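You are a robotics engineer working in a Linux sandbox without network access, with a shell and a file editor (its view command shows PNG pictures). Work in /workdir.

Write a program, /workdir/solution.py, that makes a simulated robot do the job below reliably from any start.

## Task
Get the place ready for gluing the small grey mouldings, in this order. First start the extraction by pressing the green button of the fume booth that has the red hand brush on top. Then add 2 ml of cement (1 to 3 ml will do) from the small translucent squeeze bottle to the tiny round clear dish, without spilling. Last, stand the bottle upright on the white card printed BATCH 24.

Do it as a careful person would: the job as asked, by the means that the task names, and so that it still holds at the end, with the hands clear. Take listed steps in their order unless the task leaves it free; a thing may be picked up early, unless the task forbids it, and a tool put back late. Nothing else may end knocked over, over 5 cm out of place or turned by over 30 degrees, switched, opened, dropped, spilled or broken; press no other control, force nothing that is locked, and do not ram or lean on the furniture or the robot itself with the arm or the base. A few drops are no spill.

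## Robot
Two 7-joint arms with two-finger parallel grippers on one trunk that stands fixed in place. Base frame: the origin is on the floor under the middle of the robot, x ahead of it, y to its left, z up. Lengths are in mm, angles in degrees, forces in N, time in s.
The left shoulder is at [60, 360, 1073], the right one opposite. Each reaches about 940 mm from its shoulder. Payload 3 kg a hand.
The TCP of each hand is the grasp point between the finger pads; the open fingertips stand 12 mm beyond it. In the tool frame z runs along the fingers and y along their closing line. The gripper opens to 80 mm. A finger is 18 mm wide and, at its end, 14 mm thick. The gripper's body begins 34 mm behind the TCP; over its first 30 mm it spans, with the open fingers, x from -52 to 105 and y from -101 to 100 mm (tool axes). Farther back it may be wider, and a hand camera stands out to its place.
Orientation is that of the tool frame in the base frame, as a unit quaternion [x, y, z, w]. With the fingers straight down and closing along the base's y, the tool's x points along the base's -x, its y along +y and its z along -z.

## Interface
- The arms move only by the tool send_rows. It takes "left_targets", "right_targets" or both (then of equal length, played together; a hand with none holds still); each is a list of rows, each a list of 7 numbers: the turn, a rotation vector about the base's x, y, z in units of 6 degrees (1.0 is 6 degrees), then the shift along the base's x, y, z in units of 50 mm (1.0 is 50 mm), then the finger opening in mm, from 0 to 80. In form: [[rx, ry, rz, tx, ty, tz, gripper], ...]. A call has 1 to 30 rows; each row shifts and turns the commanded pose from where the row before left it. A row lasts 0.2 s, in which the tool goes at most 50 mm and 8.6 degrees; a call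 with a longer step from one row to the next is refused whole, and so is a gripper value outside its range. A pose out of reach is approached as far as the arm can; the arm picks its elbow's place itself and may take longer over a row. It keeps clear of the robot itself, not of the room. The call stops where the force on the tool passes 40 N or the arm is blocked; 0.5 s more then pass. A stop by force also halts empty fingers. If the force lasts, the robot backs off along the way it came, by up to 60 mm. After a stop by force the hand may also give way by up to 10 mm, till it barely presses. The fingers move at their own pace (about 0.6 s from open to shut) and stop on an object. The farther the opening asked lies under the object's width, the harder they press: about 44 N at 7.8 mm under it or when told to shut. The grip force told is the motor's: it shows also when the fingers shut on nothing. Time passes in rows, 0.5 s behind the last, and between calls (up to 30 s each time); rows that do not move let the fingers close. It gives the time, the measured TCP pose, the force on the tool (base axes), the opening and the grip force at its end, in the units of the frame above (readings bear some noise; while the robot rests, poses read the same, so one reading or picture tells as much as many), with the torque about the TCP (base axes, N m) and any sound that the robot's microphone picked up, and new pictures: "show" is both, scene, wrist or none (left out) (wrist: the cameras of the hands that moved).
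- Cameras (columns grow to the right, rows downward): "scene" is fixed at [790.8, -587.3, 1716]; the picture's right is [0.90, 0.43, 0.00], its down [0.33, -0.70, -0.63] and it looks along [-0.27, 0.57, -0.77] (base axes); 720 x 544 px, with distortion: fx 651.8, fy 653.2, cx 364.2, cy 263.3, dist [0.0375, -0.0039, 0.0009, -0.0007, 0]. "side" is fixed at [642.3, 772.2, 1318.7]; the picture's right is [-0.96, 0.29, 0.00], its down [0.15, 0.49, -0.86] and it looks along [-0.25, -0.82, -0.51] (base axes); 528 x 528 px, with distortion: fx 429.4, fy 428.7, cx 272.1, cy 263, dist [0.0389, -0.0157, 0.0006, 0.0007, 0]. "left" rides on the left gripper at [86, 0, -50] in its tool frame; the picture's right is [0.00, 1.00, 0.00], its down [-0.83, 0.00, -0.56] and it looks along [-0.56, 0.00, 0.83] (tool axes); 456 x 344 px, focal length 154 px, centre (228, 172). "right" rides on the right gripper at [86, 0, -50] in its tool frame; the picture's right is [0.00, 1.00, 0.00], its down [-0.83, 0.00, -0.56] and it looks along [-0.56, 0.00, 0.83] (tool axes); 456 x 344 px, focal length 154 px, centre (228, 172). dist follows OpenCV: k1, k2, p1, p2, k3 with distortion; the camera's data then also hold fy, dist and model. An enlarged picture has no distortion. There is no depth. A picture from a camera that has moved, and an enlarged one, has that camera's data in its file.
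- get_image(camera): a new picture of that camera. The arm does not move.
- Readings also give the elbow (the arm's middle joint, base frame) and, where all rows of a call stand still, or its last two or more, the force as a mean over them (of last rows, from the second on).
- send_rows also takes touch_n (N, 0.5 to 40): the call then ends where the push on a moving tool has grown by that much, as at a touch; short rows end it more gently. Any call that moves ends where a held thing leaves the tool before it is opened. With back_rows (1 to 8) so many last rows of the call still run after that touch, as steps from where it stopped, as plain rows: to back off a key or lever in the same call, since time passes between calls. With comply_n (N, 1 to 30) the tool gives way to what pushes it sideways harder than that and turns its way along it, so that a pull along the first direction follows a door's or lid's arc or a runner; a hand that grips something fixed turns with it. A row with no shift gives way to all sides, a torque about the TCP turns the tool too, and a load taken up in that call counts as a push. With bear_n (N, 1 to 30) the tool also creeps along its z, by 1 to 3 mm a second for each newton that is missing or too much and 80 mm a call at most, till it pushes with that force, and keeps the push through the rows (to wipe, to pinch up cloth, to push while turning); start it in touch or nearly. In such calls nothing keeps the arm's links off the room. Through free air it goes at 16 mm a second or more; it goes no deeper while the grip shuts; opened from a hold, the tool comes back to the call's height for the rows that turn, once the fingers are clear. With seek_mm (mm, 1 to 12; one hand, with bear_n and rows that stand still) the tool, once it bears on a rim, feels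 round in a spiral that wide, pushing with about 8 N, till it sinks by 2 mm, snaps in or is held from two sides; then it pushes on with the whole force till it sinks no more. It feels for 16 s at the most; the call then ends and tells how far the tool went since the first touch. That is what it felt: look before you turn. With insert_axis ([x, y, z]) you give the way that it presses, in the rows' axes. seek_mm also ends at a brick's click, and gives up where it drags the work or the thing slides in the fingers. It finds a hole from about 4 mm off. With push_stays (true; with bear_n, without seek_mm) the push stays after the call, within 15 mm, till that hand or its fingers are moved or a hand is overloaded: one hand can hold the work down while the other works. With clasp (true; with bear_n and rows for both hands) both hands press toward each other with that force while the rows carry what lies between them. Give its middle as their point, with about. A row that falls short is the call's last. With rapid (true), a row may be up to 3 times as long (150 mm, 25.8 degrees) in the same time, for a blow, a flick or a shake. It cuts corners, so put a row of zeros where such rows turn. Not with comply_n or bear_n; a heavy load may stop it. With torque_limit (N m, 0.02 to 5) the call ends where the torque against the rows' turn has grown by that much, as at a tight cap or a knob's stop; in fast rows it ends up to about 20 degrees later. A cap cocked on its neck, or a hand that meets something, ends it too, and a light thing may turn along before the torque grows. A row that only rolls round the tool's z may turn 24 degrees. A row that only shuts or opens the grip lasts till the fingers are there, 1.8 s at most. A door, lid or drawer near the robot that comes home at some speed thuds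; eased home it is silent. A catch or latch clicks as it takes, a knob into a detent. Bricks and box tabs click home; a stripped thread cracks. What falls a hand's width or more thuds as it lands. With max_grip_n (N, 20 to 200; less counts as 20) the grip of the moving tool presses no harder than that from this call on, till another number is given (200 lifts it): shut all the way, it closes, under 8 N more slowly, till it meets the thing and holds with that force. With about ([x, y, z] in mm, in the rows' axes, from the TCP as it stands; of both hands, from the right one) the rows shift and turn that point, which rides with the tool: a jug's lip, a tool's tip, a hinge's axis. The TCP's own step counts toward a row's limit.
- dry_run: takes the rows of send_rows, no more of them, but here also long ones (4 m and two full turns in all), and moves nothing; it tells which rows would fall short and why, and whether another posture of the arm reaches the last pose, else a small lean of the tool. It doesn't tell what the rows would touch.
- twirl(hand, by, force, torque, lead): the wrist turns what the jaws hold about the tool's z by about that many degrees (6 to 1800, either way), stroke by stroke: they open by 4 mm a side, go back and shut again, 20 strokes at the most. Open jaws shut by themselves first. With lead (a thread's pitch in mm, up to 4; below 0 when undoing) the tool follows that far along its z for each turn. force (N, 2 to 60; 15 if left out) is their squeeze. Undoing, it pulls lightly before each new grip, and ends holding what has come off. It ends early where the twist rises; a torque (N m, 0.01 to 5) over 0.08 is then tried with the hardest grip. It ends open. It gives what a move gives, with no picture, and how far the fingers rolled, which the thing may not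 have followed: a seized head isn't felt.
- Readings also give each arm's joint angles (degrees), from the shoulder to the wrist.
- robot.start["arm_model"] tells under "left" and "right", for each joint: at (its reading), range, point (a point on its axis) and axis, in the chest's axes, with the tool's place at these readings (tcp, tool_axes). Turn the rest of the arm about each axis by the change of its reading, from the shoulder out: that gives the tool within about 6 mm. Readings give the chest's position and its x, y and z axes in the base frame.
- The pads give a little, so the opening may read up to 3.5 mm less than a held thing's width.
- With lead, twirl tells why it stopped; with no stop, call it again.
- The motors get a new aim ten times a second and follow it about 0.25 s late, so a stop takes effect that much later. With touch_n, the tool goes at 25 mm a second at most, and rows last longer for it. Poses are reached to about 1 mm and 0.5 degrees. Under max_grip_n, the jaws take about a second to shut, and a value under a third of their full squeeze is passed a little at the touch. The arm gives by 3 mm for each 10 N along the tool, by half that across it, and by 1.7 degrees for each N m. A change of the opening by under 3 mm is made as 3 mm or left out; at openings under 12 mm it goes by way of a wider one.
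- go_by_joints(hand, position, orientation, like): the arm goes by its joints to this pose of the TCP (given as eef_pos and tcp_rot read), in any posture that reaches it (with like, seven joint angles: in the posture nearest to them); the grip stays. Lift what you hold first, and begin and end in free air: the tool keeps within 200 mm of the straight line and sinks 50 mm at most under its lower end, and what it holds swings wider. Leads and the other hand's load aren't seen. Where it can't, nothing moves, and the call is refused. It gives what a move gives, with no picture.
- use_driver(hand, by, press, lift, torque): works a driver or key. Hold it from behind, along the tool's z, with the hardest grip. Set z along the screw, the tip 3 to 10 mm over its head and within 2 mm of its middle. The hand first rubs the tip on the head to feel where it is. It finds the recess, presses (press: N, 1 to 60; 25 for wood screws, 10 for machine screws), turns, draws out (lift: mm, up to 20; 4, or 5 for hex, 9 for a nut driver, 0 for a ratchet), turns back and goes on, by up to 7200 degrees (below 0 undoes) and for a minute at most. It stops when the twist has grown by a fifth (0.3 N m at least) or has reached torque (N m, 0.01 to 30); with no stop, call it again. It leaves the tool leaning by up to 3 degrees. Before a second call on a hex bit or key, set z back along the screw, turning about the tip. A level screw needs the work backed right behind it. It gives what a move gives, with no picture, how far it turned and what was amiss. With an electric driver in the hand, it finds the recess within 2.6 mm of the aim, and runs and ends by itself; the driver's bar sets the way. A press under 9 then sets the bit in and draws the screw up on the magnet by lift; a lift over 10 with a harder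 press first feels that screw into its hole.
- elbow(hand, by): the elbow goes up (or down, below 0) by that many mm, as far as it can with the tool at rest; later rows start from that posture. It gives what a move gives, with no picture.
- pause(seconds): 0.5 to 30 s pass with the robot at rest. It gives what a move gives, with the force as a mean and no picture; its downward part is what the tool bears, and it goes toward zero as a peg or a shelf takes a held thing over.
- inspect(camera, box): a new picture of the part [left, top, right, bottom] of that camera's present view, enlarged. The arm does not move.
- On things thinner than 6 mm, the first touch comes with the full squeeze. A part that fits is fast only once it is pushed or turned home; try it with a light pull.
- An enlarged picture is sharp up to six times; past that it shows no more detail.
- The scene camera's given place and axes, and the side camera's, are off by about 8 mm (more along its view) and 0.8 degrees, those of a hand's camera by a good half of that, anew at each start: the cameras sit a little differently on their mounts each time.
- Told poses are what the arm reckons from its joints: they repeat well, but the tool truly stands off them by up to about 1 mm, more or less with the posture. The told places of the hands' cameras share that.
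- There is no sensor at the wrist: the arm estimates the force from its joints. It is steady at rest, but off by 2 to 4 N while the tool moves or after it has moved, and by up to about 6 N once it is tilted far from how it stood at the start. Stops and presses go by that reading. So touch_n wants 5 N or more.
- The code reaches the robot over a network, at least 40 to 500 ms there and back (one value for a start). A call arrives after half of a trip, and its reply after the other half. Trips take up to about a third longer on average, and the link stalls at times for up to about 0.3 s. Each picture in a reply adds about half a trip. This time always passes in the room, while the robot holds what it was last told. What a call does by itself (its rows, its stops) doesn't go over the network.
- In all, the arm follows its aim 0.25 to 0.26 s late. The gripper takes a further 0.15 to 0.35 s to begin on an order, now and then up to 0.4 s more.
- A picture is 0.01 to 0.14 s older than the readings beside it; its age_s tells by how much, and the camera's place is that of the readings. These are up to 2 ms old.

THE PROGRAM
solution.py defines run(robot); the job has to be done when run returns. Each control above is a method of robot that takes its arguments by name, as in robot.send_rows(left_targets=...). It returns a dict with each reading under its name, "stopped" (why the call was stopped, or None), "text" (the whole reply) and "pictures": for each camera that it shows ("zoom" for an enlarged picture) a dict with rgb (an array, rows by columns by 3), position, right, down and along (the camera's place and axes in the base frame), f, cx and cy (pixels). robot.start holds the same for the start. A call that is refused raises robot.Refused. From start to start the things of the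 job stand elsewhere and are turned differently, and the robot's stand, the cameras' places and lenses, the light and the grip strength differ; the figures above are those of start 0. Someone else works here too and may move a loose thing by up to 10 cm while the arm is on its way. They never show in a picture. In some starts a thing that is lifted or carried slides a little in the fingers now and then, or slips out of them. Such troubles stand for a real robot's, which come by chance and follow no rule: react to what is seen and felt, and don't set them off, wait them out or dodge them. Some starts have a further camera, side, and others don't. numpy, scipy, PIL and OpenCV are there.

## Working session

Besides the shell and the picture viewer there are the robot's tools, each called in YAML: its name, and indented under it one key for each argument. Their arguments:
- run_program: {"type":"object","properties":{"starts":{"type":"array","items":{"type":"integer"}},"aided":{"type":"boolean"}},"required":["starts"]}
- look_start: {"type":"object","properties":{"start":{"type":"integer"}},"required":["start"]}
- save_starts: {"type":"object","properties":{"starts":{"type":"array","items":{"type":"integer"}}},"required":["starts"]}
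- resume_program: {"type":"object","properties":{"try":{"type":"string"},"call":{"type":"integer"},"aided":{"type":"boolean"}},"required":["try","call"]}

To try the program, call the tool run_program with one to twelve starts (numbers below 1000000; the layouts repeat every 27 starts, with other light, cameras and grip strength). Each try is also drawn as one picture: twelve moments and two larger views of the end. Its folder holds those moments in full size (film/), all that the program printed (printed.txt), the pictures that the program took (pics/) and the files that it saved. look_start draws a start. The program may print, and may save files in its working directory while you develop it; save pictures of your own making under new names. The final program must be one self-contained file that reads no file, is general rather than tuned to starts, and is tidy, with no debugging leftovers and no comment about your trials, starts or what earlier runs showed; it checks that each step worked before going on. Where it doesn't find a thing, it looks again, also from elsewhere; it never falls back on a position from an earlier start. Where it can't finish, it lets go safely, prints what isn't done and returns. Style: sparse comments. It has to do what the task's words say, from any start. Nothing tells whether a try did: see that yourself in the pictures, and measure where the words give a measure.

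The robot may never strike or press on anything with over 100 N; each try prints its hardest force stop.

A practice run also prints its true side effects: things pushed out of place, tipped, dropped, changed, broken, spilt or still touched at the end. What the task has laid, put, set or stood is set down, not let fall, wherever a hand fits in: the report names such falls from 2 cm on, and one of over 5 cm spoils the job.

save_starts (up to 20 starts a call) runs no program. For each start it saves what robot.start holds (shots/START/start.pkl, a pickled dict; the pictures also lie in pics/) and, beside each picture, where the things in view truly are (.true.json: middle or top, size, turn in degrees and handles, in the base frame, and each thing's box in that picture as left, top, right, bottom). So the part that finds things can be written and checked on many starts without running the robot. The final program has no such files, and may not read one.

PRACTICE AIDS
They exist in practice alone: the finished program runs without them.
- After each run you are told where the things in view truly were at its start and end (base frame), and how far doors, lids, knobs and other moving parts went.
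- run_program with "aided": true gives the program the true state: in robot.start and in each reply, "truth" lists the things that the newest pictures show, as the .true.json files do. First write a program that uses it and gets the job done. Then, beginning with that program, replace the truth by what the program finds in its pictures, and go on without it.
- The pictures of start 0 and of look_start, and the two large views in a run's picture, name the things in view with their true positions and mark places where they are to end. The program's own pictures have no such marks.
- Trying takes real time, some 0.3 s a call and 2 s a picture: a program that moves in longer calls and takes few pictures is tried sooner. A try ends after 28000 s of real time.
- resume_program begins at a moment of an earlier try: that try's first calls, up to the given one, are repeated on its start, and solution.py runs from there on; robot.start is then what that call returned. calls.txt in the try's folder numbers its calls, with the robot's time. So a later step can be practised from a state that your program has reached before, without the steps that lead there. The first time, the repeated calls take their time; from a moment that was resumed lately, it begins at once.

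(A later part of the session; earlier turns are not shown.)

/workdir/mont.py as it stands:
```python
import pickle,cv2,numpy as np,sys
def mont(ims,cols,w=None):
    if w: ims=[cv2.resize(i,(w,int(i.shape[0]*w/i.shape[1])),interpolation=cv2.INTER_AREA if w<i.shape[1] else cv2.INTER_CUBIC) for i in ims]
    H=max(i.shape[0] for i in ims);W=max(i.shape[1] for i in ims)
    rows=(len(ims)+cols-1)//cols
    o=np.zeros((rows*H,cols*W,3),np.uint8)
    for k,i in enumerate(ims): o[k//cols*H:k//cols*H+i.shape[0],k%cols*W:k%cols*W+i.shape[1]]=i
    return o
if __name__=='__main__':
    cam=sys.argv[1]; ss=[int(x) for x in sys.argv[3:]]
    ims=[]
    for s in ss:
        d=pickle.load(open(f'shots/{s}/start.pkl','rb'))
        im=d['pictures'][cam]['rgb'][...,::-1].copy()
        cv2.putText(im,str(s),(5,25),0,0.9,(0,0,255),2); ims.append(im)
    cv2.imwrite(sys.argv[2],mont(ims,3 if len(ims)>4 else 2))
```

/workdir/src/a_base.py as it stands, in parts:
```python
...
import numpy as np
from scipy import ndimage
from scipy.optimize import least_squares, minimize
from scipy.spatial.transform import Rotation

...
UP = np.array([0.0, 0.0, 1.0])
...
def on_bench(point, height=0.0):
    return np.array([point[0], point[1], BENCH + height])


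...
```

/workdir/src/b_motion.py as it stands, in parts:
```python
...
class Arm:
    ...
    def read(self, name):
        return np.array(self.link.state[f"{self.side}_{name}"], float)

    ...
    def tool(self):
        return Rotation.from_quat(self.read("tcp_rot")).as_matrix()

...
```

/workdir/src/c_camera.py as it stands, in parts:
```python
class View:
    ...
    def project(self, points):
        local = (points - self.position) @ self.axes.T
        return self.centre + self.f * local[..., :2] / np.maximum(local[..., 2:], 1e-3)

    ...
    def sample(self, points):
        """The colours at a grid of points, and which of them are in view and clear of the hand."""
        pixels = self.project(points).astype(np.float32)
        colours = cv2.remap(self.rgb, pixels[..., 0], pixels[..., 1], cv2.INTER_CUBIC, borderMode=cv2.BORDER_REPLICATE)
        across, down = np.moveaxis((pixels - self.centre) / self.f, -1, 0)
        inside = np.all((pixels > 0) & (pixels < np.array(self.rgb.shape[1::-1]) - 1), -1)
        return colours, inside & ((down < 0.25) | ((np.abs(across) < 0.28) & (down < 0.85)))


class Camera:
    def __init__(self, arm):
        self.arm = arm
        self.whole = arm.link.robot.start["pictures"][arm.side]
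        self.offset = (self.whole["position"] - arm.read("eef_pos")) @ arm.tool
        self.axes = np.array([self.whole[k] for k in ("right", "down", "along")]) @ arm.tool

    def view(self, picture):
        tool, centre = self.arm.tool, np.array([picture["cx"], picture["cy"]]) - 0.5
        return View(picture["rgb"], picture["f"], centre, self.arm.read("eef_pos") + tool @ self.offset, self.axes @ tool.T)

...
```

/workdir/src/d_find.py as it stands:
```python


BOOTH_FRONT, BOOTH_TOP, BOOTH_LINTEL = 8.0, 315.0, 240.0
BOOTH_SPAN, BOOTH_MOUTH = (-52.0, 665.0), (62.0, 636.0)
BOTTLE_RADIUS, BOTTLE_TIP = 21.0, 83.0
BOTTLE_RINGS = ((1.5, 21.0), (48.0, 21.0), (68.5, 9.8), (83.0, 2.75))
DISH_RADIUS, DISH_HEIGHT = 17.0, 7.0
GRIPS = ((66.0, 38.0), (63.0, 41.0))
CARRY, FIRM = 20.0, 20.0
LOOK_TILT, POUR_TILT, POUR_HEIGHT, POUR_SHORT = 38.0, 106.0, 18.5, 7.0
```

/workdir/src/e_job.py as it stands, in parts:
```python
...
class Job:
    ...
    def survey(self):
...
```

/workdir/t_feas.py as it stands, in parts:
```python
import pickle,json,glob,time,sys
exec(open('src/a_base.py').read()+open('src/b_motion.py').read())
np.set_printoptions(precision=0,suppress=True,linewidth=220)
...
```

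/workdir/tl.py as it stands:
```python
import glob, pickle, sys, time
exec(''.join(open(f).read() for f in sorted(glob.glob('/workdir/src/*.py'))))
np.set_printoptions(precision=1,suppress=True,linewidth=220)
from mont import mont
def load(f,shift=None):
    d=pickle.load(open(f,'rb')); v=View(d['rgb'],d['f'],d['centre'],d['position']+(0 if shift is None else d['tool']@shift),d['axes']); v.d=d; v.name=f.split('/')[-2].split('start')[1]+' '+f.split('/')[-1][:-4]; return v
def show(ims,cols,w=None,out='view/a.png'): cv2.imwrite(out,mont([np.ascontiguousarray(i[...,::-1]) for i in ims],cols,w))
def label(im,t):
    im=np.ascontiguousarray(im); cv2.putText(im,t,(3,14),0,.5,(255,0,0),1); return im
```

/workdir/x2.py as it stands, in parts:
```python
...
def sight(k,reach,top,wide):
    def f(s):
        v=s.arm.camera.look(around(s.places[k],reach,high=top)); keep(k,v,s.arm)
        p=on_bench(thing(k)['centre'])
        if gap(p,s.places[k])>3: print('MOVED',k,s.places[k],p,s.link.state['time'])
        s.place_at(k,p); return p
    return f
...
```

View /workdir/view/a.png

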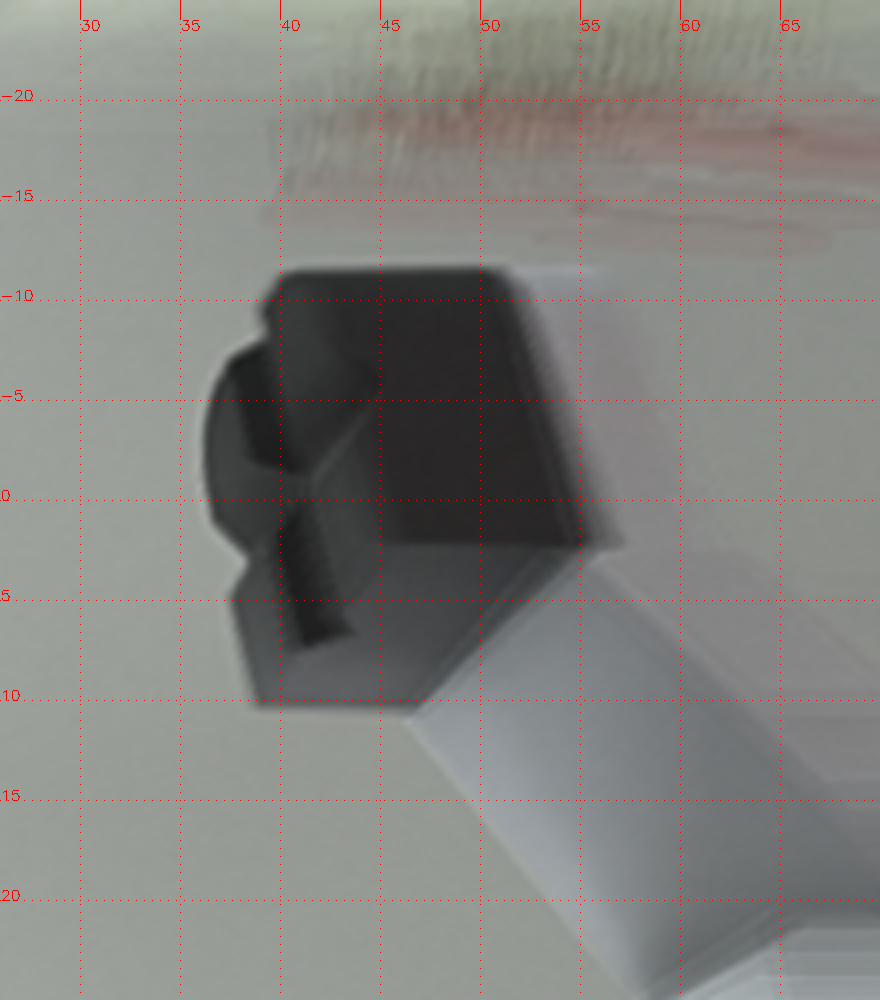

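```bash
cd /workdir && python - <<'E'
s=open('src/a_base.py').read()
s=s.replace("from scipy import ndimage\nfrom scipy.optimize import least_squares, minimize\n","from scipy import ndimage, optimize, signal\n")
open('src/a_base.py','w').write(s)
s=open('src/c_camera.py').read()
s=s.replace('''        pixels = self.project(points).astype(np.float32)
        colours = cv2.remap(self.rgb, pixels[..., 0], pixels[..., 1], cv2.INTER_CUBIC, borderMode=cv2.BORDER_REPLICATE)
''','''        pixels = self.project(points).astype(np.float32)
        spacing = np.median(np.linalg.norm(np.diff(pixels, axis=1), axis=-1))
        smooth = cv2.GaussianBlur(self.rgb.astype(np.float32), None, np.clip(0.45 * spacing, 0.3, 6))
        colours = cv2.remap(smooth, pixels[..., 0], pixels[..., 1], cv2.INTER_LINEAR, borderMode=cv2.BORDER_REPLICATE)
''')
s=s.replace('''class Camera:
''','''def slopes(colours):
    """The colours' relative change along the grid's two axes, as one complex number a channel."""
    image = np.log(colours + 10)
    first, second = (ndimage.gaussian_filter(image, (1, 1, 0), order) for order in ((1, 0, 0), (0, 1, 0)))
    return first + 1j * second


def peak(scores):
    """The highest score and its place in the grid, between the cells."""
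    cell = np.unravel_index(np.argmax(scores), scores.shape)
    place = np.array(cell, float)
    for axis, line in enumerate((scores[:, cell[1]], scores[cell[0]])):
        if 0 < cell[axis] < len(line) - 1:
            before, top, after = line[cell[axis] - 1:cell[axis] + 2]
            place[axis] += 0.5 * (before - after) / min(before - 2 * top + after, -1e-9)
    return scores[cell], place


# An open finger's pad as the camera sees it: mm across and down from the TCP, square to the sight.
PAD = np.array([(40.2, -11.4), (51.3, -11.5), (55.5, 2.3), (46.6, 10.4), (38.8, 10.4), (37.5, 4.8),
                (38.4, 3.0), (36.5, 0.8), (36.2, -3.0), (37.3, -7.0), (39.3, -8.3), (39.0, -9.7)])


def mount_shift(view, tcp, tool):
    """How far the camera sits off its told place, in tool axes, by the open pads; None if unsure."""
    step, told = 0.25, view.position
    plane = np.array([tool[:, 1], np.cross(tcp - told, tool[:, 1]) / np.linalg.norm(tcp - told)])
    middle = PAD.mean(0)
    shape = cv2.fillPoly(np.zeros((121, 121), np.uint8), [np.int32(16 * ((PAD - middle) / step + 60))], 255, cv2.LINE_AA, 4)
    outline = slopes(300.0 - shape.T[..., None])[..., 0]
    outline /= np.abs(outline).sum()
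    offsets = (np.moveaxis(np.indices((241, 241)), 0, -1) - 120) * step
    for _ in range(4):
        seen, scores = [], []
        for side in ([-1, 1], [1, 1]):
            edges = slopes(view.sample(tcp + (middle + offsets) * side @ plane)[0]).mean(-1)
            edges /= np.abs(edges) + 0.02
            score, cell = peak(signal.correlate(edges, outline, "same", "fft").real)
            seen.append((middle + (cell - 120) * step) * side)
            scores.append(score)
        scale = (seen[1][0] - seen[0][0]) / (2 * middle[0])
        view.position = tcp + middle[1] * plane[1] - (tcp + np.mean(seen, 0) @ plane - view.position) / scale
    shift = (view.position - told) @ tool
    DEBUG.append((np.round(scores,2).tolist(), round(seen[0][1] - seen[1][1],2)))
    sure = min(scores) > 0.3 and abs(seen[0][1] - seen[1][1]) < 2.5 and np.linalg.norm(shift) < 25
    return shift if sure else None

DEBUG=[]
class Camera:
''')
open('src/c_camera.py','w').write(s)
E
cat > t_pad.py <<'E'
from tl import *
for f in sorted(glob.glob('runs/01[678]_start*/*pads*.pkl')):
    v=load(f); t=time.time(); print(v.name,mount_shift(v,v.d['tcp'],v.d['tool']),DEBUG[-1],round(time.time()-t,2))
E
python t_pad.py
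```

```text
14 01_padsleft [ 0.6 -1.7  0.4] ([0.4, 0.61], np.float64(0.83)) 0.17
14 02_padsright [-3.6  1.5  6.3] ([0.85, 0.82], np.float64(-0.37)) 0.17
14 21_pads [ 0.4 -1.3  0.4] ([0.83, 0.77], np.float64(0.35)) 0.17
14 23_pads [ 0.3 -1.3  0.5] ([0.79, 0.82], np.float64(0.29)) 0.17
7 01_padsleft [-3.9 -0.1  2.1] ([0.76, 0.84], np.float64(-0.88)) 0.18
7 02_padsright [-0.8  3.9 -2.5] ([0.74, 0.72], np.float64(-0.11)) 0.16
0 01_pads [ 0.2 -0.1  1.1] ([0.84, 0.81], np.float64(0.25)) 0.17
0 03_pads [-8.1  4.9  2.6] ([0.78, 0.74], np.float64(0.18)) 0.17
28 01_pads [-10.6  -0.2   4.2] ([0.76, 0.72], np.float64(0.04)) 0.17
28 03_pads [-6.1  0.5  3.2] ([0.79, 0.67], np.float64(-0.15)) 0.17
34 01_pads [ -2.4   3.3 -13.7] ([0.71, 0.5], np.float64(0.65)) 0.17
34 03_pads [-3.6  0.7  6.5] ([0.58, 0.81], np.float64(0.1)) 0.17
35 01_pads [ 0.6  3.3 -1.4] ([0.79, 0.74], np.float64(-0.4)) 0.16
35 03_pads [-0.1  4.  -4.3] ([0.72, 0.67], np.float64(-0.01)) 0.16
38 01_pads [-3.3 -2.4  5. ] ([0.82, 0.75], np.float64(0.33)) 0.17
38 03_pads [-8.1 -5.7  4. ] ([0.8, 0.6], np.float64(-0.73)) 0.17
41 01_pads [ 2.2 -5.1 -1.9] ([0.59, 0.79], np.float64(-0.12)) 0.16
41 03_pads [-3.5  2.4  3.9] ([0.83, 0.83], np.float64(-0.02)) 0.16
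43 01_pads [ 0.7 -0.4  1.2] ([0.82, 0.81], np.float64(0.25)) 0.17
43 03_pads [-9.5  3.7  6.7] ([0.62, 0.7], np.float64(0.33)) 0.17
```

```bash
cd /workdir && cat >> src/d_find.py <<'E'


def level_grid(centre, reach, step, height=0.0):
    count = int(reach / step)
    offsets = (np.moveaxis(np.indices((2 * count + 1, 2 * count + 1)), 0, -1) - count) * step
    return on_bench(centre, height) + np.pad(offsets, ((0, 0), (0, 0), (0, 1)))


def ring_scores(view, points, radii):
    """For each point of a level grid, how well edges follow circles round it (1 at best)."""
    step = np.linalg.norm(points[0, 1] - points[0, 0])
    colours, seen = view.sample(points)
    edges = (slopes(colours) ** 2).sum(-1)
    size = np.abs(edges) + 1e-12
    weight = seen * size / (size + 4 * np.median(size[seen] if seen.any() else size))
    span = int(max(radii) / step) + 4
    x, y = np.indices((2 * span + 1, 2 * span + 1)) - span
    band = sum(np.exp(-0.5 * ((np.hypot(x, y) - radius / step) / 0.8) ** 2) for radius in radii)
    radial = np.exp(-2j * np.arctan2(y, x))
    return sum(signal.fftconvolve(weight * (edges / size) ** n, band / band.sum() * radial ** n, "same").real
               for n in (1, 2, 3)) / 3
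E
cat >> tl.py <<'E'
_S={}
def cal(f):
    d=pickle.load(open(f,'rb')); run=f.rsplit('/',1)[0]; key=run,d['side']
    if key not in _S:
        _S[key]=None
        for g in sorted(glob.glob(run+'/*pads*.pkl')):
            v=load(g)
            if v.d['side']==d['side']: _S[key]=mount_shift(v,v.d['tcp'],v.d['tool']); break
    return load(f,_S[key])
def true(v,k): return on_bench(v.d['truth'][k]['centre'])
E
cat > t_prof.py <<'E'
from tl import *
# ring response as a function of (height, radius) round the true place
def table(fs,k,hs,rs,step,reach):
    out=[]
    for f in fs:
        v=cal(f); T=np.zeros((len(hs),len(rs)))
        for i,h in enumerate(hs):
            P=level_grid(true(v,k),reach,step,h); c=P.shape[0]//2; w=int(2.5/step)
            for j,r in enumerate(rs): T[i,j]=ring_scores(v,P,[r])[c-w:c+w+1,c-w:c+w+1].max()
        out.append(T)
    return np.array(out)
fs=sorted(glob.glob('runs/01[78]_start*/*_dish*.pkl'))
rs=np.arange(13,18.1,.25); T=table(fs,'dish',[6],rs,.3,23)
np.set_printoptions(precision=2)
print(rs)
for f,t in zip(fs,T): print(f[13:].ljust(24),(t[0]*100).astype(int))
E
python t_prof.py
```

```text
[13.   13.25 13.5  13.75 14.   14.25 14.5  14.75 15.   15.25 15.5  15.75 16.   16.25 16.5  16.75 17.   17.25 17.5  17.75 18.  ]
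t0/10_dishclose.pkl      [52 61 69 71 67 71 72 73 73 84 89 84 74 76 72 65 72 82 75 52 38]
t0/14_dish.pkl           [77 83 82 77 74 76 80 80 79 82 79 69 68 67 66 66 68 68 68 63 55]
t0/16_dish.pkl           [58 60 63 69 74 78 82 83 85 90 90 82 75 76 73 66 74 84 75 52 39]
t28/10_dishclose.pkl     [14 17 19 19 19 18 17 19 20 22 23 24 22 21 23 22 22 20 17 17 16]
t28/14_dish.pkl          [12 13 13 15 16 16 17 20 21 21 21 20 19 20 21 23 25 29 25 20 18]
t28/16_dish.pkl          [11 13 14 16 19 19 21 21 19 20 22 21 21 20 20 21 22 23 22 19 18]
t34/11_dishclose.pkl     [41 51 59 56 61 65 67 68 78 81 76 68 67 61 61 58 68 68 48 34 29]
t34/15_dish.pkl          [40 49 53 52 56 63 67 70 75 71 56 52 50 50 50 55 56 57 51 44 40]
t34/17_dish.pkl          [37 43 47 51 58 59 59 63 66 65 54 53 55 55 51 48 67 70 51 37 31]
t35/10_dishclose.pkl     [78 82 81 79 83 82 79 75 78 85 84 73 77 78 75 67 77 81 67 44 35]
t35/14_dish.pkl          [71 74 76 74 75 76 80 81 85 86 78 76 76 77 76 70 71 74 73 61 54]
t35/16_dish.pkl          [51 57 65 66 67 71 70 68 77 79 74 62 65 69 68 62 69 79 68 47 37]
t38/10_dishclose.pkl     [68 76 79 77 79 80 80 80 81 86 87 80 77 79 79 74 81 87 80 58 44]
t38/14_dish.pkl          [87 88 85 80 77 81 86 89 88 83 79 68 71 73 74 71 64 58 65 65 61]
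t38/16_dish.pkl          [71 70 72 76 76 80 83 83 84 89 91 84 79 78 73 67 72 79 71 48 37]
t41/10_dishclose.pkl     [16 16 17 18 18 18 20 21 22 21 23 26 23 22 21 19 17 16 14 14 12]
t41/14_dish.pkl          [11 12 12 13 12 12 13 15 17 19 20 20 19 17 15 15 16 15 15 15 13]
t41/16_dish.pkl          [17 15 16 15 15 16 18 20 20 20 23 25 22 21 20 18 16 16 15 13 13]
t43/10_dishclose.pkl     [57 67 73 75 73 76 79 80 80 84 83 76 76 76 72 66 62 78 79 63 45]
t43/14_dish.pkl          [71 75 81 80 77 76 76 77 77 77 73 63 68 70 69 67 67 65 66 63 53]
t43/16_dish.pkl          [47 52 60 62 67 71 69 68 78 80 71 58 62 66 64 56 45 59 57 41 32]
```

```bash
cd /workdir && python - <<'E'
s=open('src/d_find.py').read()
s=s.replace("4 * np.median(size[seen] if seen.any() else size)","FLOOR[0] * np.percentile(size[seen] if seen.any() else size, 30)")
s+='''

FLOOR=[8]
def shape_scores(view, centre, reach, step, rings):
    """Ring scores of an upright round thing, given as (height, radius) circles, about the centre."""
    return np.mean([ring_scores(view, level_grid(centre, reach, step, height), [radius]) for height, radius in rings], 0)
'''
open('src/d_find.py','w').write(s)
E
cat > t_dish.py <<'E'
from tl import *
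DR=((7,17),(4,15.2))
def ev(v,k,c,reach,step,rings,excl=8):
    S=shape_scores(v,c,reach,step,rings); P=level_grid(c,reach,step); t=true(v,k); d=np.linalg.norm(P-t,axis=-1)
    sc,cell=peak(np.where(d<excl,S,-1)); e=P[0,0,:2]+cell*step-t[:2]
    ob=np.linalg.norm(P-true(v,'bottle' if k=='dish' else 'dish'),axis=-1)<50
    F=np.where((d>excl*1.5)&~ob,S,-1); pk=(F==ndimage.maximum_filter(F,int(20/step)))&(F>sc)
    return f'{sc:.2f}/{F.max():.2f} r{pk.sum()} {e}',S
if __name__=='__main__':
  FLOOR[0]=float(sys.argv[1]); ims=[]
  for r in sorted(glob.glob('runs/01[78]_start*')):
    o=r[9:].ljust(8)
    for f in sorted(glob.glob(r+'/*survey.pkl')):
        v=cal(f); g=v.d['truth']['green start button of the left']; u=np.array(g['axis']); c=np.array(g['handles'][0])-300*u+450*np.cross(UP,u)
        t,S=ev(v,'dish',c,330,1,DR); o+=t.ljust(26)
    for f in sorted(glob.glob(r+'/*_dish*.pkl')):
        v=cal(f); t,S=ev(v,'dish',true(v,'dish'),45,.3,DR,4); o+=t.ljust(26)
    print(o)
E
time python t_dish.py 8;  python t_dish.py 3
```

```text
start0  0.78/0.26 r0 [-1.9 -2.4]  0.82/0.35 r0 [-1.9 -3.3]  0.79/0.17 r0 [ 0.4 -1.2]  0.75/0.35 r0 [-0.7 -0.4]  0.84/0.04 r0 [-1.1 -0.1]  
start28 0.26/0.27 r1 [-0.1 -1.9]  0.21/0.29 r10 [ 1.7 -1.6] 0.33/0.13 r0 [ 0.7 -0.5]  0.40/0.14 r0 [-0.7 -0.5]  0.36/0.07 r0 [-1.1 -0.3]  
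start34 0.61/0.22 r0 [ 0.5 -1. ]  0.73/0.25 r0 [ 0.3 -1.5]  0.77/0.14 r0 [ 0.2 -0.7]  0.65/0.20 r0 [-0.2  1. ]  0.69/0.04 r0 [-0.1  0.9]  
start35 0.46/0.31 r0 [-0.1  3.2]  0.65/0.31 r0 [-0.6  0.2]  0.83/0.19 r0 [-0.5 -0.8]  0.79/0.34 r0 [-0.2  0.4]  0.79/0.06 r0 [0.4 0.8]    
start38 0.81/0.29 r0 [-0.8  1. ]  0.70/0.30 r0 [-0.   0.9]  0.85/0.21 r0 [-0.1  0.6]  0.73/0.53 r0 [-0.9 -0.7]  0.83/0.04 r0 [-0.9 -1.1]  
start41 0.23/0.25 r2 [-0.9  0.1]  0.23/0.31 r7 [ 1.1 -2.6]  0.32/0.13 r0 [ 0.3 -1.1]  0.28/0.11 r0 [-0.3  0.3]  0.27/0.07 r0 [-0.6  0.8]  
start43 0.48/0.24 r0 [-3.6 -1.3]  0.68/0.28 r0 [-0.  -1.7]  0.76/0.14 r0 [-0.5  0.6]  0.74/0.23 r0 [-0.5  0.4]  0.71/0.05 r0 [-0.2  0. ]  
start0  0.79/0.28 r0 [-2.  -2.4]  0.83/0.37 r0 [-2.  -3.3]  0.80/0.20 r0 [ 0.4 -1.1]  0.76/0.39 r0 [-0.7 -0.4]  0.86/0.05 r0 [-1.1 -0.1]  
start28 0.27/0.28 r1 [-0.  -1.9]  0.22/0.30 r9 [ 1.8 -1.6]  0.35/0.14 r0 [ 0.7 -0.5]  0.43/0.15 r0 [-0.7 -0.5]  0.39/0.08 r0 [-1.1 -0.3]  
start34 0.63/0.23 r0 [ 0.5 -1.1]  0.74/0.26 r0 [ 0.3 -1.6]  0.79/0.17 r0 [ 0.2 -0.7]  0.67/0.21 r0 [-0.2  1. ]  0.73/0.04 r0 [-0.2  0.9]  
start35 0.46/0.32 r0 [-0.2  3.3]  0.65/0.31 r0 [-0.7  0.2]  0.85/0.20 r0 [-0.4 -0.9]  0.80/0.38 r0 [-0.2  0.4]  0.81/0.07 r0 [0.4 0.8]    
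start38 0.82/0.30 r0 [-0.8  1.1]  0.71/0.34 r0 [0.1 1. ]    0.85/0.25 r0 [-0.   0.6]  0.74/0.56 r0 [-3.2 -2. ]  0.85/0.05 r0 [-0.9 -1.2]  
start41 0.23/0.27 r5 [-0.9  0. ]  0.23/0.32 r11 [ 1.  -2.6] 0.33/0.15 r0 [ 0.3 -1.1]  0.29/0.12 r0 [-0.2  0.3]  0.29/0.09 r0 [-1.3 -0.5]  
start43 0.48/0.25 r0 [-3.6 -1.3]  0.70/0.28 r0 [ 0.  -1.8]  0.78/0.16 r0 [-0.5  0.6]  0.75/0.25 r0 [-0.5  0.4]  0.74/0.06 r0 [-0.1 -0. ]  
real	0m8.757s
user	0m8.370s
sys	0m0.630s
```

```bash
cd /workdir && ls && wc -l src/*.py *.py
```

```text
build.py
dev.py
e1.py
e10.py
e11.py
e12.py
e2.py
e3.py
e4.py
e5.py
e6.py
e7.py
e8.py
e9.py
kin.py
lev1.py
lib0.py
mk.py
mont.py
mp.py
orth.py
ov.py
pics
runs
shots
solution.py
src
start0
t_dish.py
t_feas.py
t_pad.py
t_plane.py
t_prof.py
tab.py
tl.py
view
x1.py
x2.py
   50 src/a_base.py
  215 src/b_motion.py
  136 src/c_camera.py
   37 src/d_find.py
  178 src/e_job.py
    4 build.py
   21 dev.py
   14 e1.py
   22 e10.py
   32 e11.py
   12 e12.py
   16 e2.py
   10 e3.py
   11 e4.py
   12 e5.py
   10 e6.py
   29 e7.py
    7 e8.py
   21 e9.py
   27 kin.py
   12 lev1.py
   62 lib0.py
    8 mk.py
   16 mont.py
    4 mp.py
   21 orth.py
   14 ov.py
  607 solution.py
   18 t_dish.py
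   27 t_feas.py
    3 t_pad.py
   17 t_plane.py
   16 t_prof.py
   12 tab.py
   19 tl.py
   29 x1.py
   42 x2.py
 1791 total
```

```bash
cd /workdir && cat src/a_base.py src/b_motion.py
```

```text
"""Start the booth's extraction, dose cement into the dish, stand the bottle on the card."""
import cv2
import numpy as np
from scipy import ndimage, optimize, signal
from scipy.spatial.transform import Rotation

# Lengths in mm, angles in degrees. A pose is (x, y, z, heading, pitch): the heading points to the
# hand camera's side, and the pitch swings the fingers from straight down toward the heading.
BENCH = 750.0
UP = np.array([0.0, 0.0, 1.0])
GOOD_MARGIN, LEAST_MARGIN = 20.0, 4.0


class Failure(Exception):
    pass


class Slipped(Failure):
    pass


def flat(heading):
    a = np.radians(heading)
    return np.stack([np.cos(a), np.sin(a), np.zeros_like(a)], -1)


def bearing(vector):
    return np.degrees(np.arctan2(vector[1], vector[0]))


def wrap(angle, period=360.0):
    return (angle + period / 2) % period - period / 2


def on_bench(point, height=0.0):
    return np.array([point[0], point[1], BENCH + height])


def attitude(heading, pitch):
    ahead = flat(heading)
    c, s = np.cos(np.radians(pitch))[..., None], np.sin(np.radians(pitch))[..., None]
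    return np.stack([c * ahead + s * UP, np.cross(ahead, UP), s * ahead - c * UP], -1)


def pose(point, heading, pitch):
    return np.array([*point, heading, pitch], float)


def gap(a, b):
    return float(np.hypot(a[0] - b[0], a[1] - b[1]))


class Chain:
    """Kinematics of one arm, for many postures at once."""

    def __init__(self, start, side):
        model = start["arm_model"][side]
        chest, axes = np.array(start["chest position"]), np.array(start["chest axes"])
        self.zero = np.array(model["at"])
        self.limits = np.array(model["range"])
        self.points = np.array(model["point"]) @ axes + chest
        self.axes = np.array(model["axis"]) @ axes
        self.tcp = np.array(model["tcp"]) @ axes + chest
        self.tool = Rotation.from_matrix((np.array(model["tool_axes"]) @ axes).T).as_matrix()

    def forward(self, joints):
        turn, shift = np.tile(np.eye(3), (len(joints), 1, 1)), 0.0
        points, axes = [], []
        for point, axis, angle in zip(self.points, self.axes, np.radians(joints - self.zero).T):
            points.append(turn @ point + shift)
            axes.append(turn @ axis)
            turn = turn @ Rotation.from_rotvec(np.outer(angle, axis)).as_matrix()
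            shift = points[-1] - turn @ point
        return turn @ self.tcp + shift, turn @ self.tool, np.stack(points, 1), np.stack(axes, 1)

    def track(self, joints, poses):
        """Least-motion step to the poses; gives the joints, their places and the miss in mm."""
        wanted = attitude(poses[:, 3], poses[:, 4])
        for _ in range(3):
            tcp, tool, points, axes = self.forward(joints)
            twist = Rotation.from_matrix(wanted @ tool.transpose(0, 2, 1)).as_rotvec()
            miss = np.hstack([(poses[:, :3] - tcp) / 300, twist])
            jac = np.concatenate([np.cross(axes, tcp[:, None] - points) / 300, axes], 2)
            push = np.linalg.solve(jac.transpose(0, 2, 1) @ jac + 1e-4 * np.eye(6), miss[..., None])
            joints = joints + np.degrees(jac @ push)[..., 0]
        return joints, points, 300 * np.linalg.norm(miss, axis=1)


class Obstacles:
    """What stands about, as footprints with a top and a bottom height over the bench."""
    CELL, CORNER, SHAPE = 3.0, np.array([-300.0, -1200.0]), (530, 800)

    def __init__(self):
        self.layers = {}
        self.cells = np.moveaxis(np.indices(self.SHAPE), 0, -1) * self.CELL + self.CORNER

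    def put(self, name, mask, top, bottom=-BENCH):
        self.layers.pop(name, None)
        if mask.any():
            self.layers[name] = (ndimage.distance_transform_edt(~mask) * self.CELL, top, bottom)

    def disc(self, centre, radius):
        return np.linalg.norm(self.cells - centre[:2], axis=-1) <= radius

    def clearance(self, points, radii, skip=()):
        """Least gap to anything; heights are known better than outlines, so they count threefold."""
        index = np.rint((points[..., :2] - self.CORNER) / self.CELL).astype(int)
        i, j = np.moveaxis(np.clip(index, 0, np.array(self.SHAPE) - 1), -1, 0)
        height = points[..., 2] - BENCH
        free = 3 * (height - radii)
        for name, (distance, top, bottom) in self.layers.items():
            if name not in skip:
                over = np.maximum(height - top, bottom - height)
                apart = np.hypot(distance[i, j], np.maximum(over, 0))
                free = np.minimum(free, np.maximum(apart - radii, 3 * (over - radii)))
        return free.min(-1)


# Outline of the hand in tool axes, as balls (x, y, z, radius).
HAND = np.array(
    [(x, y, z, 0) for x in (-10, 10) for y in (-56, -34, 34, 56) for z in (12, -15)]
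    + [(x, y, z, 0) for x in (-32, 32) for y in range(-100, 101, 25) for z in (-36, -70, -100)]
    + [(x, y, z, 0) for x, z in ((-52, -43), (-52, -75), (101, -53), (112, -72), (78, -42))
       for y in (-24, -8, 8, 24)]
    + [(-72, y, -110, 0) for y in (-60, -30, 0, 30, 60)]
    + [(0, 0, z, 52) for z in (-140, -180, -215)], float)


class Link:
    """The robot, with its latest readings."""

    def __init__(self, robot):
        self.robot, self.state = robot, dict(robot.start)

    def call(self, control, **arguments):
        try:
            reply = getattr(self.robot, control)(**arguments)
        except self.robot.Refused as refusal:
            raise Failure(f"the robot refused a call ({refusal})") from None
        self.state.update(reply)
        return reply


class Arm:
    def __init__(self, link, side, obstacles):
        self.link, self.side, self.obstacles = link, side, obstacles
        self.chain = Chain(link.robot.start, side)
        self.shoulder = self.chain.points[0]
        self.opening = 80.0
        self.camera = Camera(self)

    def read(self, name):
        return np.array(self.link.state[f"{self.side}_{name}"], float)

    @property
    def tool(self):
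        return Rotation.from_quat(self.read("tcp_rot")).as_matrix()

    @property
    def pose(self):
        x, y, z = self.tool.T
        return pose(self.read("eef_pos"), bearing([-y[1], y[0]]), np.degrees(np.arctan2(x[2], -z[2])))

    def rate(self, routes, load=(), skip=(), skip_from=0):
        """Worst margin on each route: degrees to a joint's limit, or mm to an obstacle."""
        balls = np.vstack([HAND, *load])
        joints = np.tile(self.read("joint angles"), (len(routes), 1))
        worst = np.full(len(routes), GOOD_MARGIN)
        along = np.linspace(0, 1, 5)[:, None]
        low, high = self.chain.limits.T
        at = np.tile(self.pose, (len(routes), 1))
        for leg, goal in enumerate(routes.transpose(1, 0, 2)):
            ignored = skip if leg >= skip_from else ()
            steps = int(np.max(np.abs(goal - at) / [15, 15, 15, 6, 6])) + 1
            for share in np.arange(1, steps + 1) / steps:
                live = worst > 0
                if not live.any():
                    return worst
                now = (at + share * (goal - at))[live]
                moved, points, miss = self.chain.track(joints[live], now)
                hand = now[:, None, :3] + balls[:, :3] @ attitude(now[:, 3], now[:, 4]).transpose(0, 2, 1)
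                forearm = points[:, None, 4] * (1 - along) + points[:, None, 3] * along
                worst[live] = np.min([
                    worst[live], 30 - 10 * miss, 40 - np.abs(moved - joints[live]).max(1),
                    np.minimum(moved - low, high - moved).min(1),
                    self.obstacles.clearance(hand, balls[:, 3], ignored),
                    self.obstacles.clearance(forearm, 72.0, ignored)], 0)
                joints[live] = moved
            at = goal
        return worst

    def choose(self, plans, bonus=0.0, leads=None, load=(), skip=()):
        """The best of the plans (lists of poses) as (its index, the way there, its poses)."""
        here, routes, indices = self.pose, [], []
        for index, plan in enumerate(np.array(plans, float)):
            for turns in (-720, -360, 0, 360, 720):
                turned = plan + [0, 0, 0, turns, 0]
                if abs(turned[0, 3] - here[3]) <= 270:
                    for lead in (leads or self.free_leads)(here, turned[0]):
                        routes.append([*lead, *turned])
                        indices.append(index)
        routes, count = np.array(routes), len(lead)
        margins = self.rate(routes, load, skip, count + 1)
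        steps = np.abs(np.diff(routes, axis=1, prepend=np.tile(here, (len(routes), 1, 1))))
        effort = (steps / [150, 150, 150, 60, 60]).sum((1, 2))
        merit = margins - 0.6 * effort + np.broadcast_to(bonus, len(plans))[indices]
        best = np.argmax(np.where(margins > LEAST_MARGIN, merit, -np.inf))
        if margins[best] <= LEAST_MARGIN:
            raise Failure("no safe way for the arm was found")
        return indices[best], routes[best, :count + 1], routes[best, count + 1:]

    def free_leads(self, start, goal):
        """Ways for an empty hand: straight, over the top, or by way of an easy posture."""
        def raised(p, z, pitch):
            return pose([p[0], p[1], max(p[2], z)], p[3], pitch)
        middle = (start + goal) / 2
        easy = pose(on_bench(self.shoulder, 330) + 420 * flat(bearing(middle[:3] - self.shoulder)), middle[3], 0)
        return [[start, start, goal],
                [raised(start, BENCH + 200, start[4]), raised(middle, BENCH + 200, middle[4]),
                 raised(goal, BENCH + 200, goal[4])],
                [raised(start, BENCH + 200, start[4]), raised(middle, BENCH + 280, 0),
                 raised(goal, BENCH + 200, goal[4])],
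                [raised(start, BENCH + 200, start[4]), easy, raised(goal, BENCH + 200, goal[4])]]

    def reach(self, poses, **options):
        """Go to the best one of the poses, and give its index."""
        index, way, _ = self.choose([[p] for p in poses], **options)
        self.go(way)
        return index

    def send(self, rows, **options):
        rows = [[*map(float, row), float(self.opening)] for row in rows]
        reply = self.link.call("send_rows", **{f"{self.side}_targets": rows}, **options)
        if "left the tool" in (reply["stopped"] or ""):
            raise Slipped("the bottle slipped out of the fingers")
        if reply["stopped"] and "touch_n" not in options:
            raise Failure(f"the arm was stopped ({reply['stopped']})")
        return reply

    def go(self, route, step=40.0, turn=7.0, **options):
        """Follow the poses, at so many mm and degrees a row at most."""
        at, path = self.pose, []
        route = np.array(route, float)
        route[:, 3] -= 360 * round((route[0, 3] - at[3]) / 360)
        for goal in route:
            count = int(np.ceil(max(np.linalg.norm((goal - at)[:3]) / step, np.hypot(*(goal - at)[3:]) / turn) - 0.01))
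            path += [at + (goal - at) * k / count for k in range(1, count + 1)]
            at = goal
        path = np.array(path or [at])
        for part in np.array_split(path, -(-len(path) // 30)):
            tools = np.concatenate([self.tool[None], attitude(part[:, 3], part[:, 4])])
            turns = Rotation.from_matrix(tools[1:] @ tools[:-1].transpose(0, 2, 1)).as_rotvec(degrees=True)
            shifts = np.diff(part[:, :3], axis=0, prepend=self.read("eef_pos")[None])
            reply = self.send(np.hstack([turns / 6, shifts / 50]), **options)
            if reply["stopped"]:
                break
            twist = np.degrees(Rotation.from_matrix(self.tool @ tools[-1].T).magnitude())
            if np.linalg.norm(self.read("eef_pos") - part[-1, :3]) > 7 or twist > 3:
                raise Failure("the arm fell short of its aim")
        return reply

    def fingers(self, opening, rows=4, **options):
        self.opening = opening
        self.send(np.zeros((rows, 6)), **options)
        return float(self.read("grip_force"))
```

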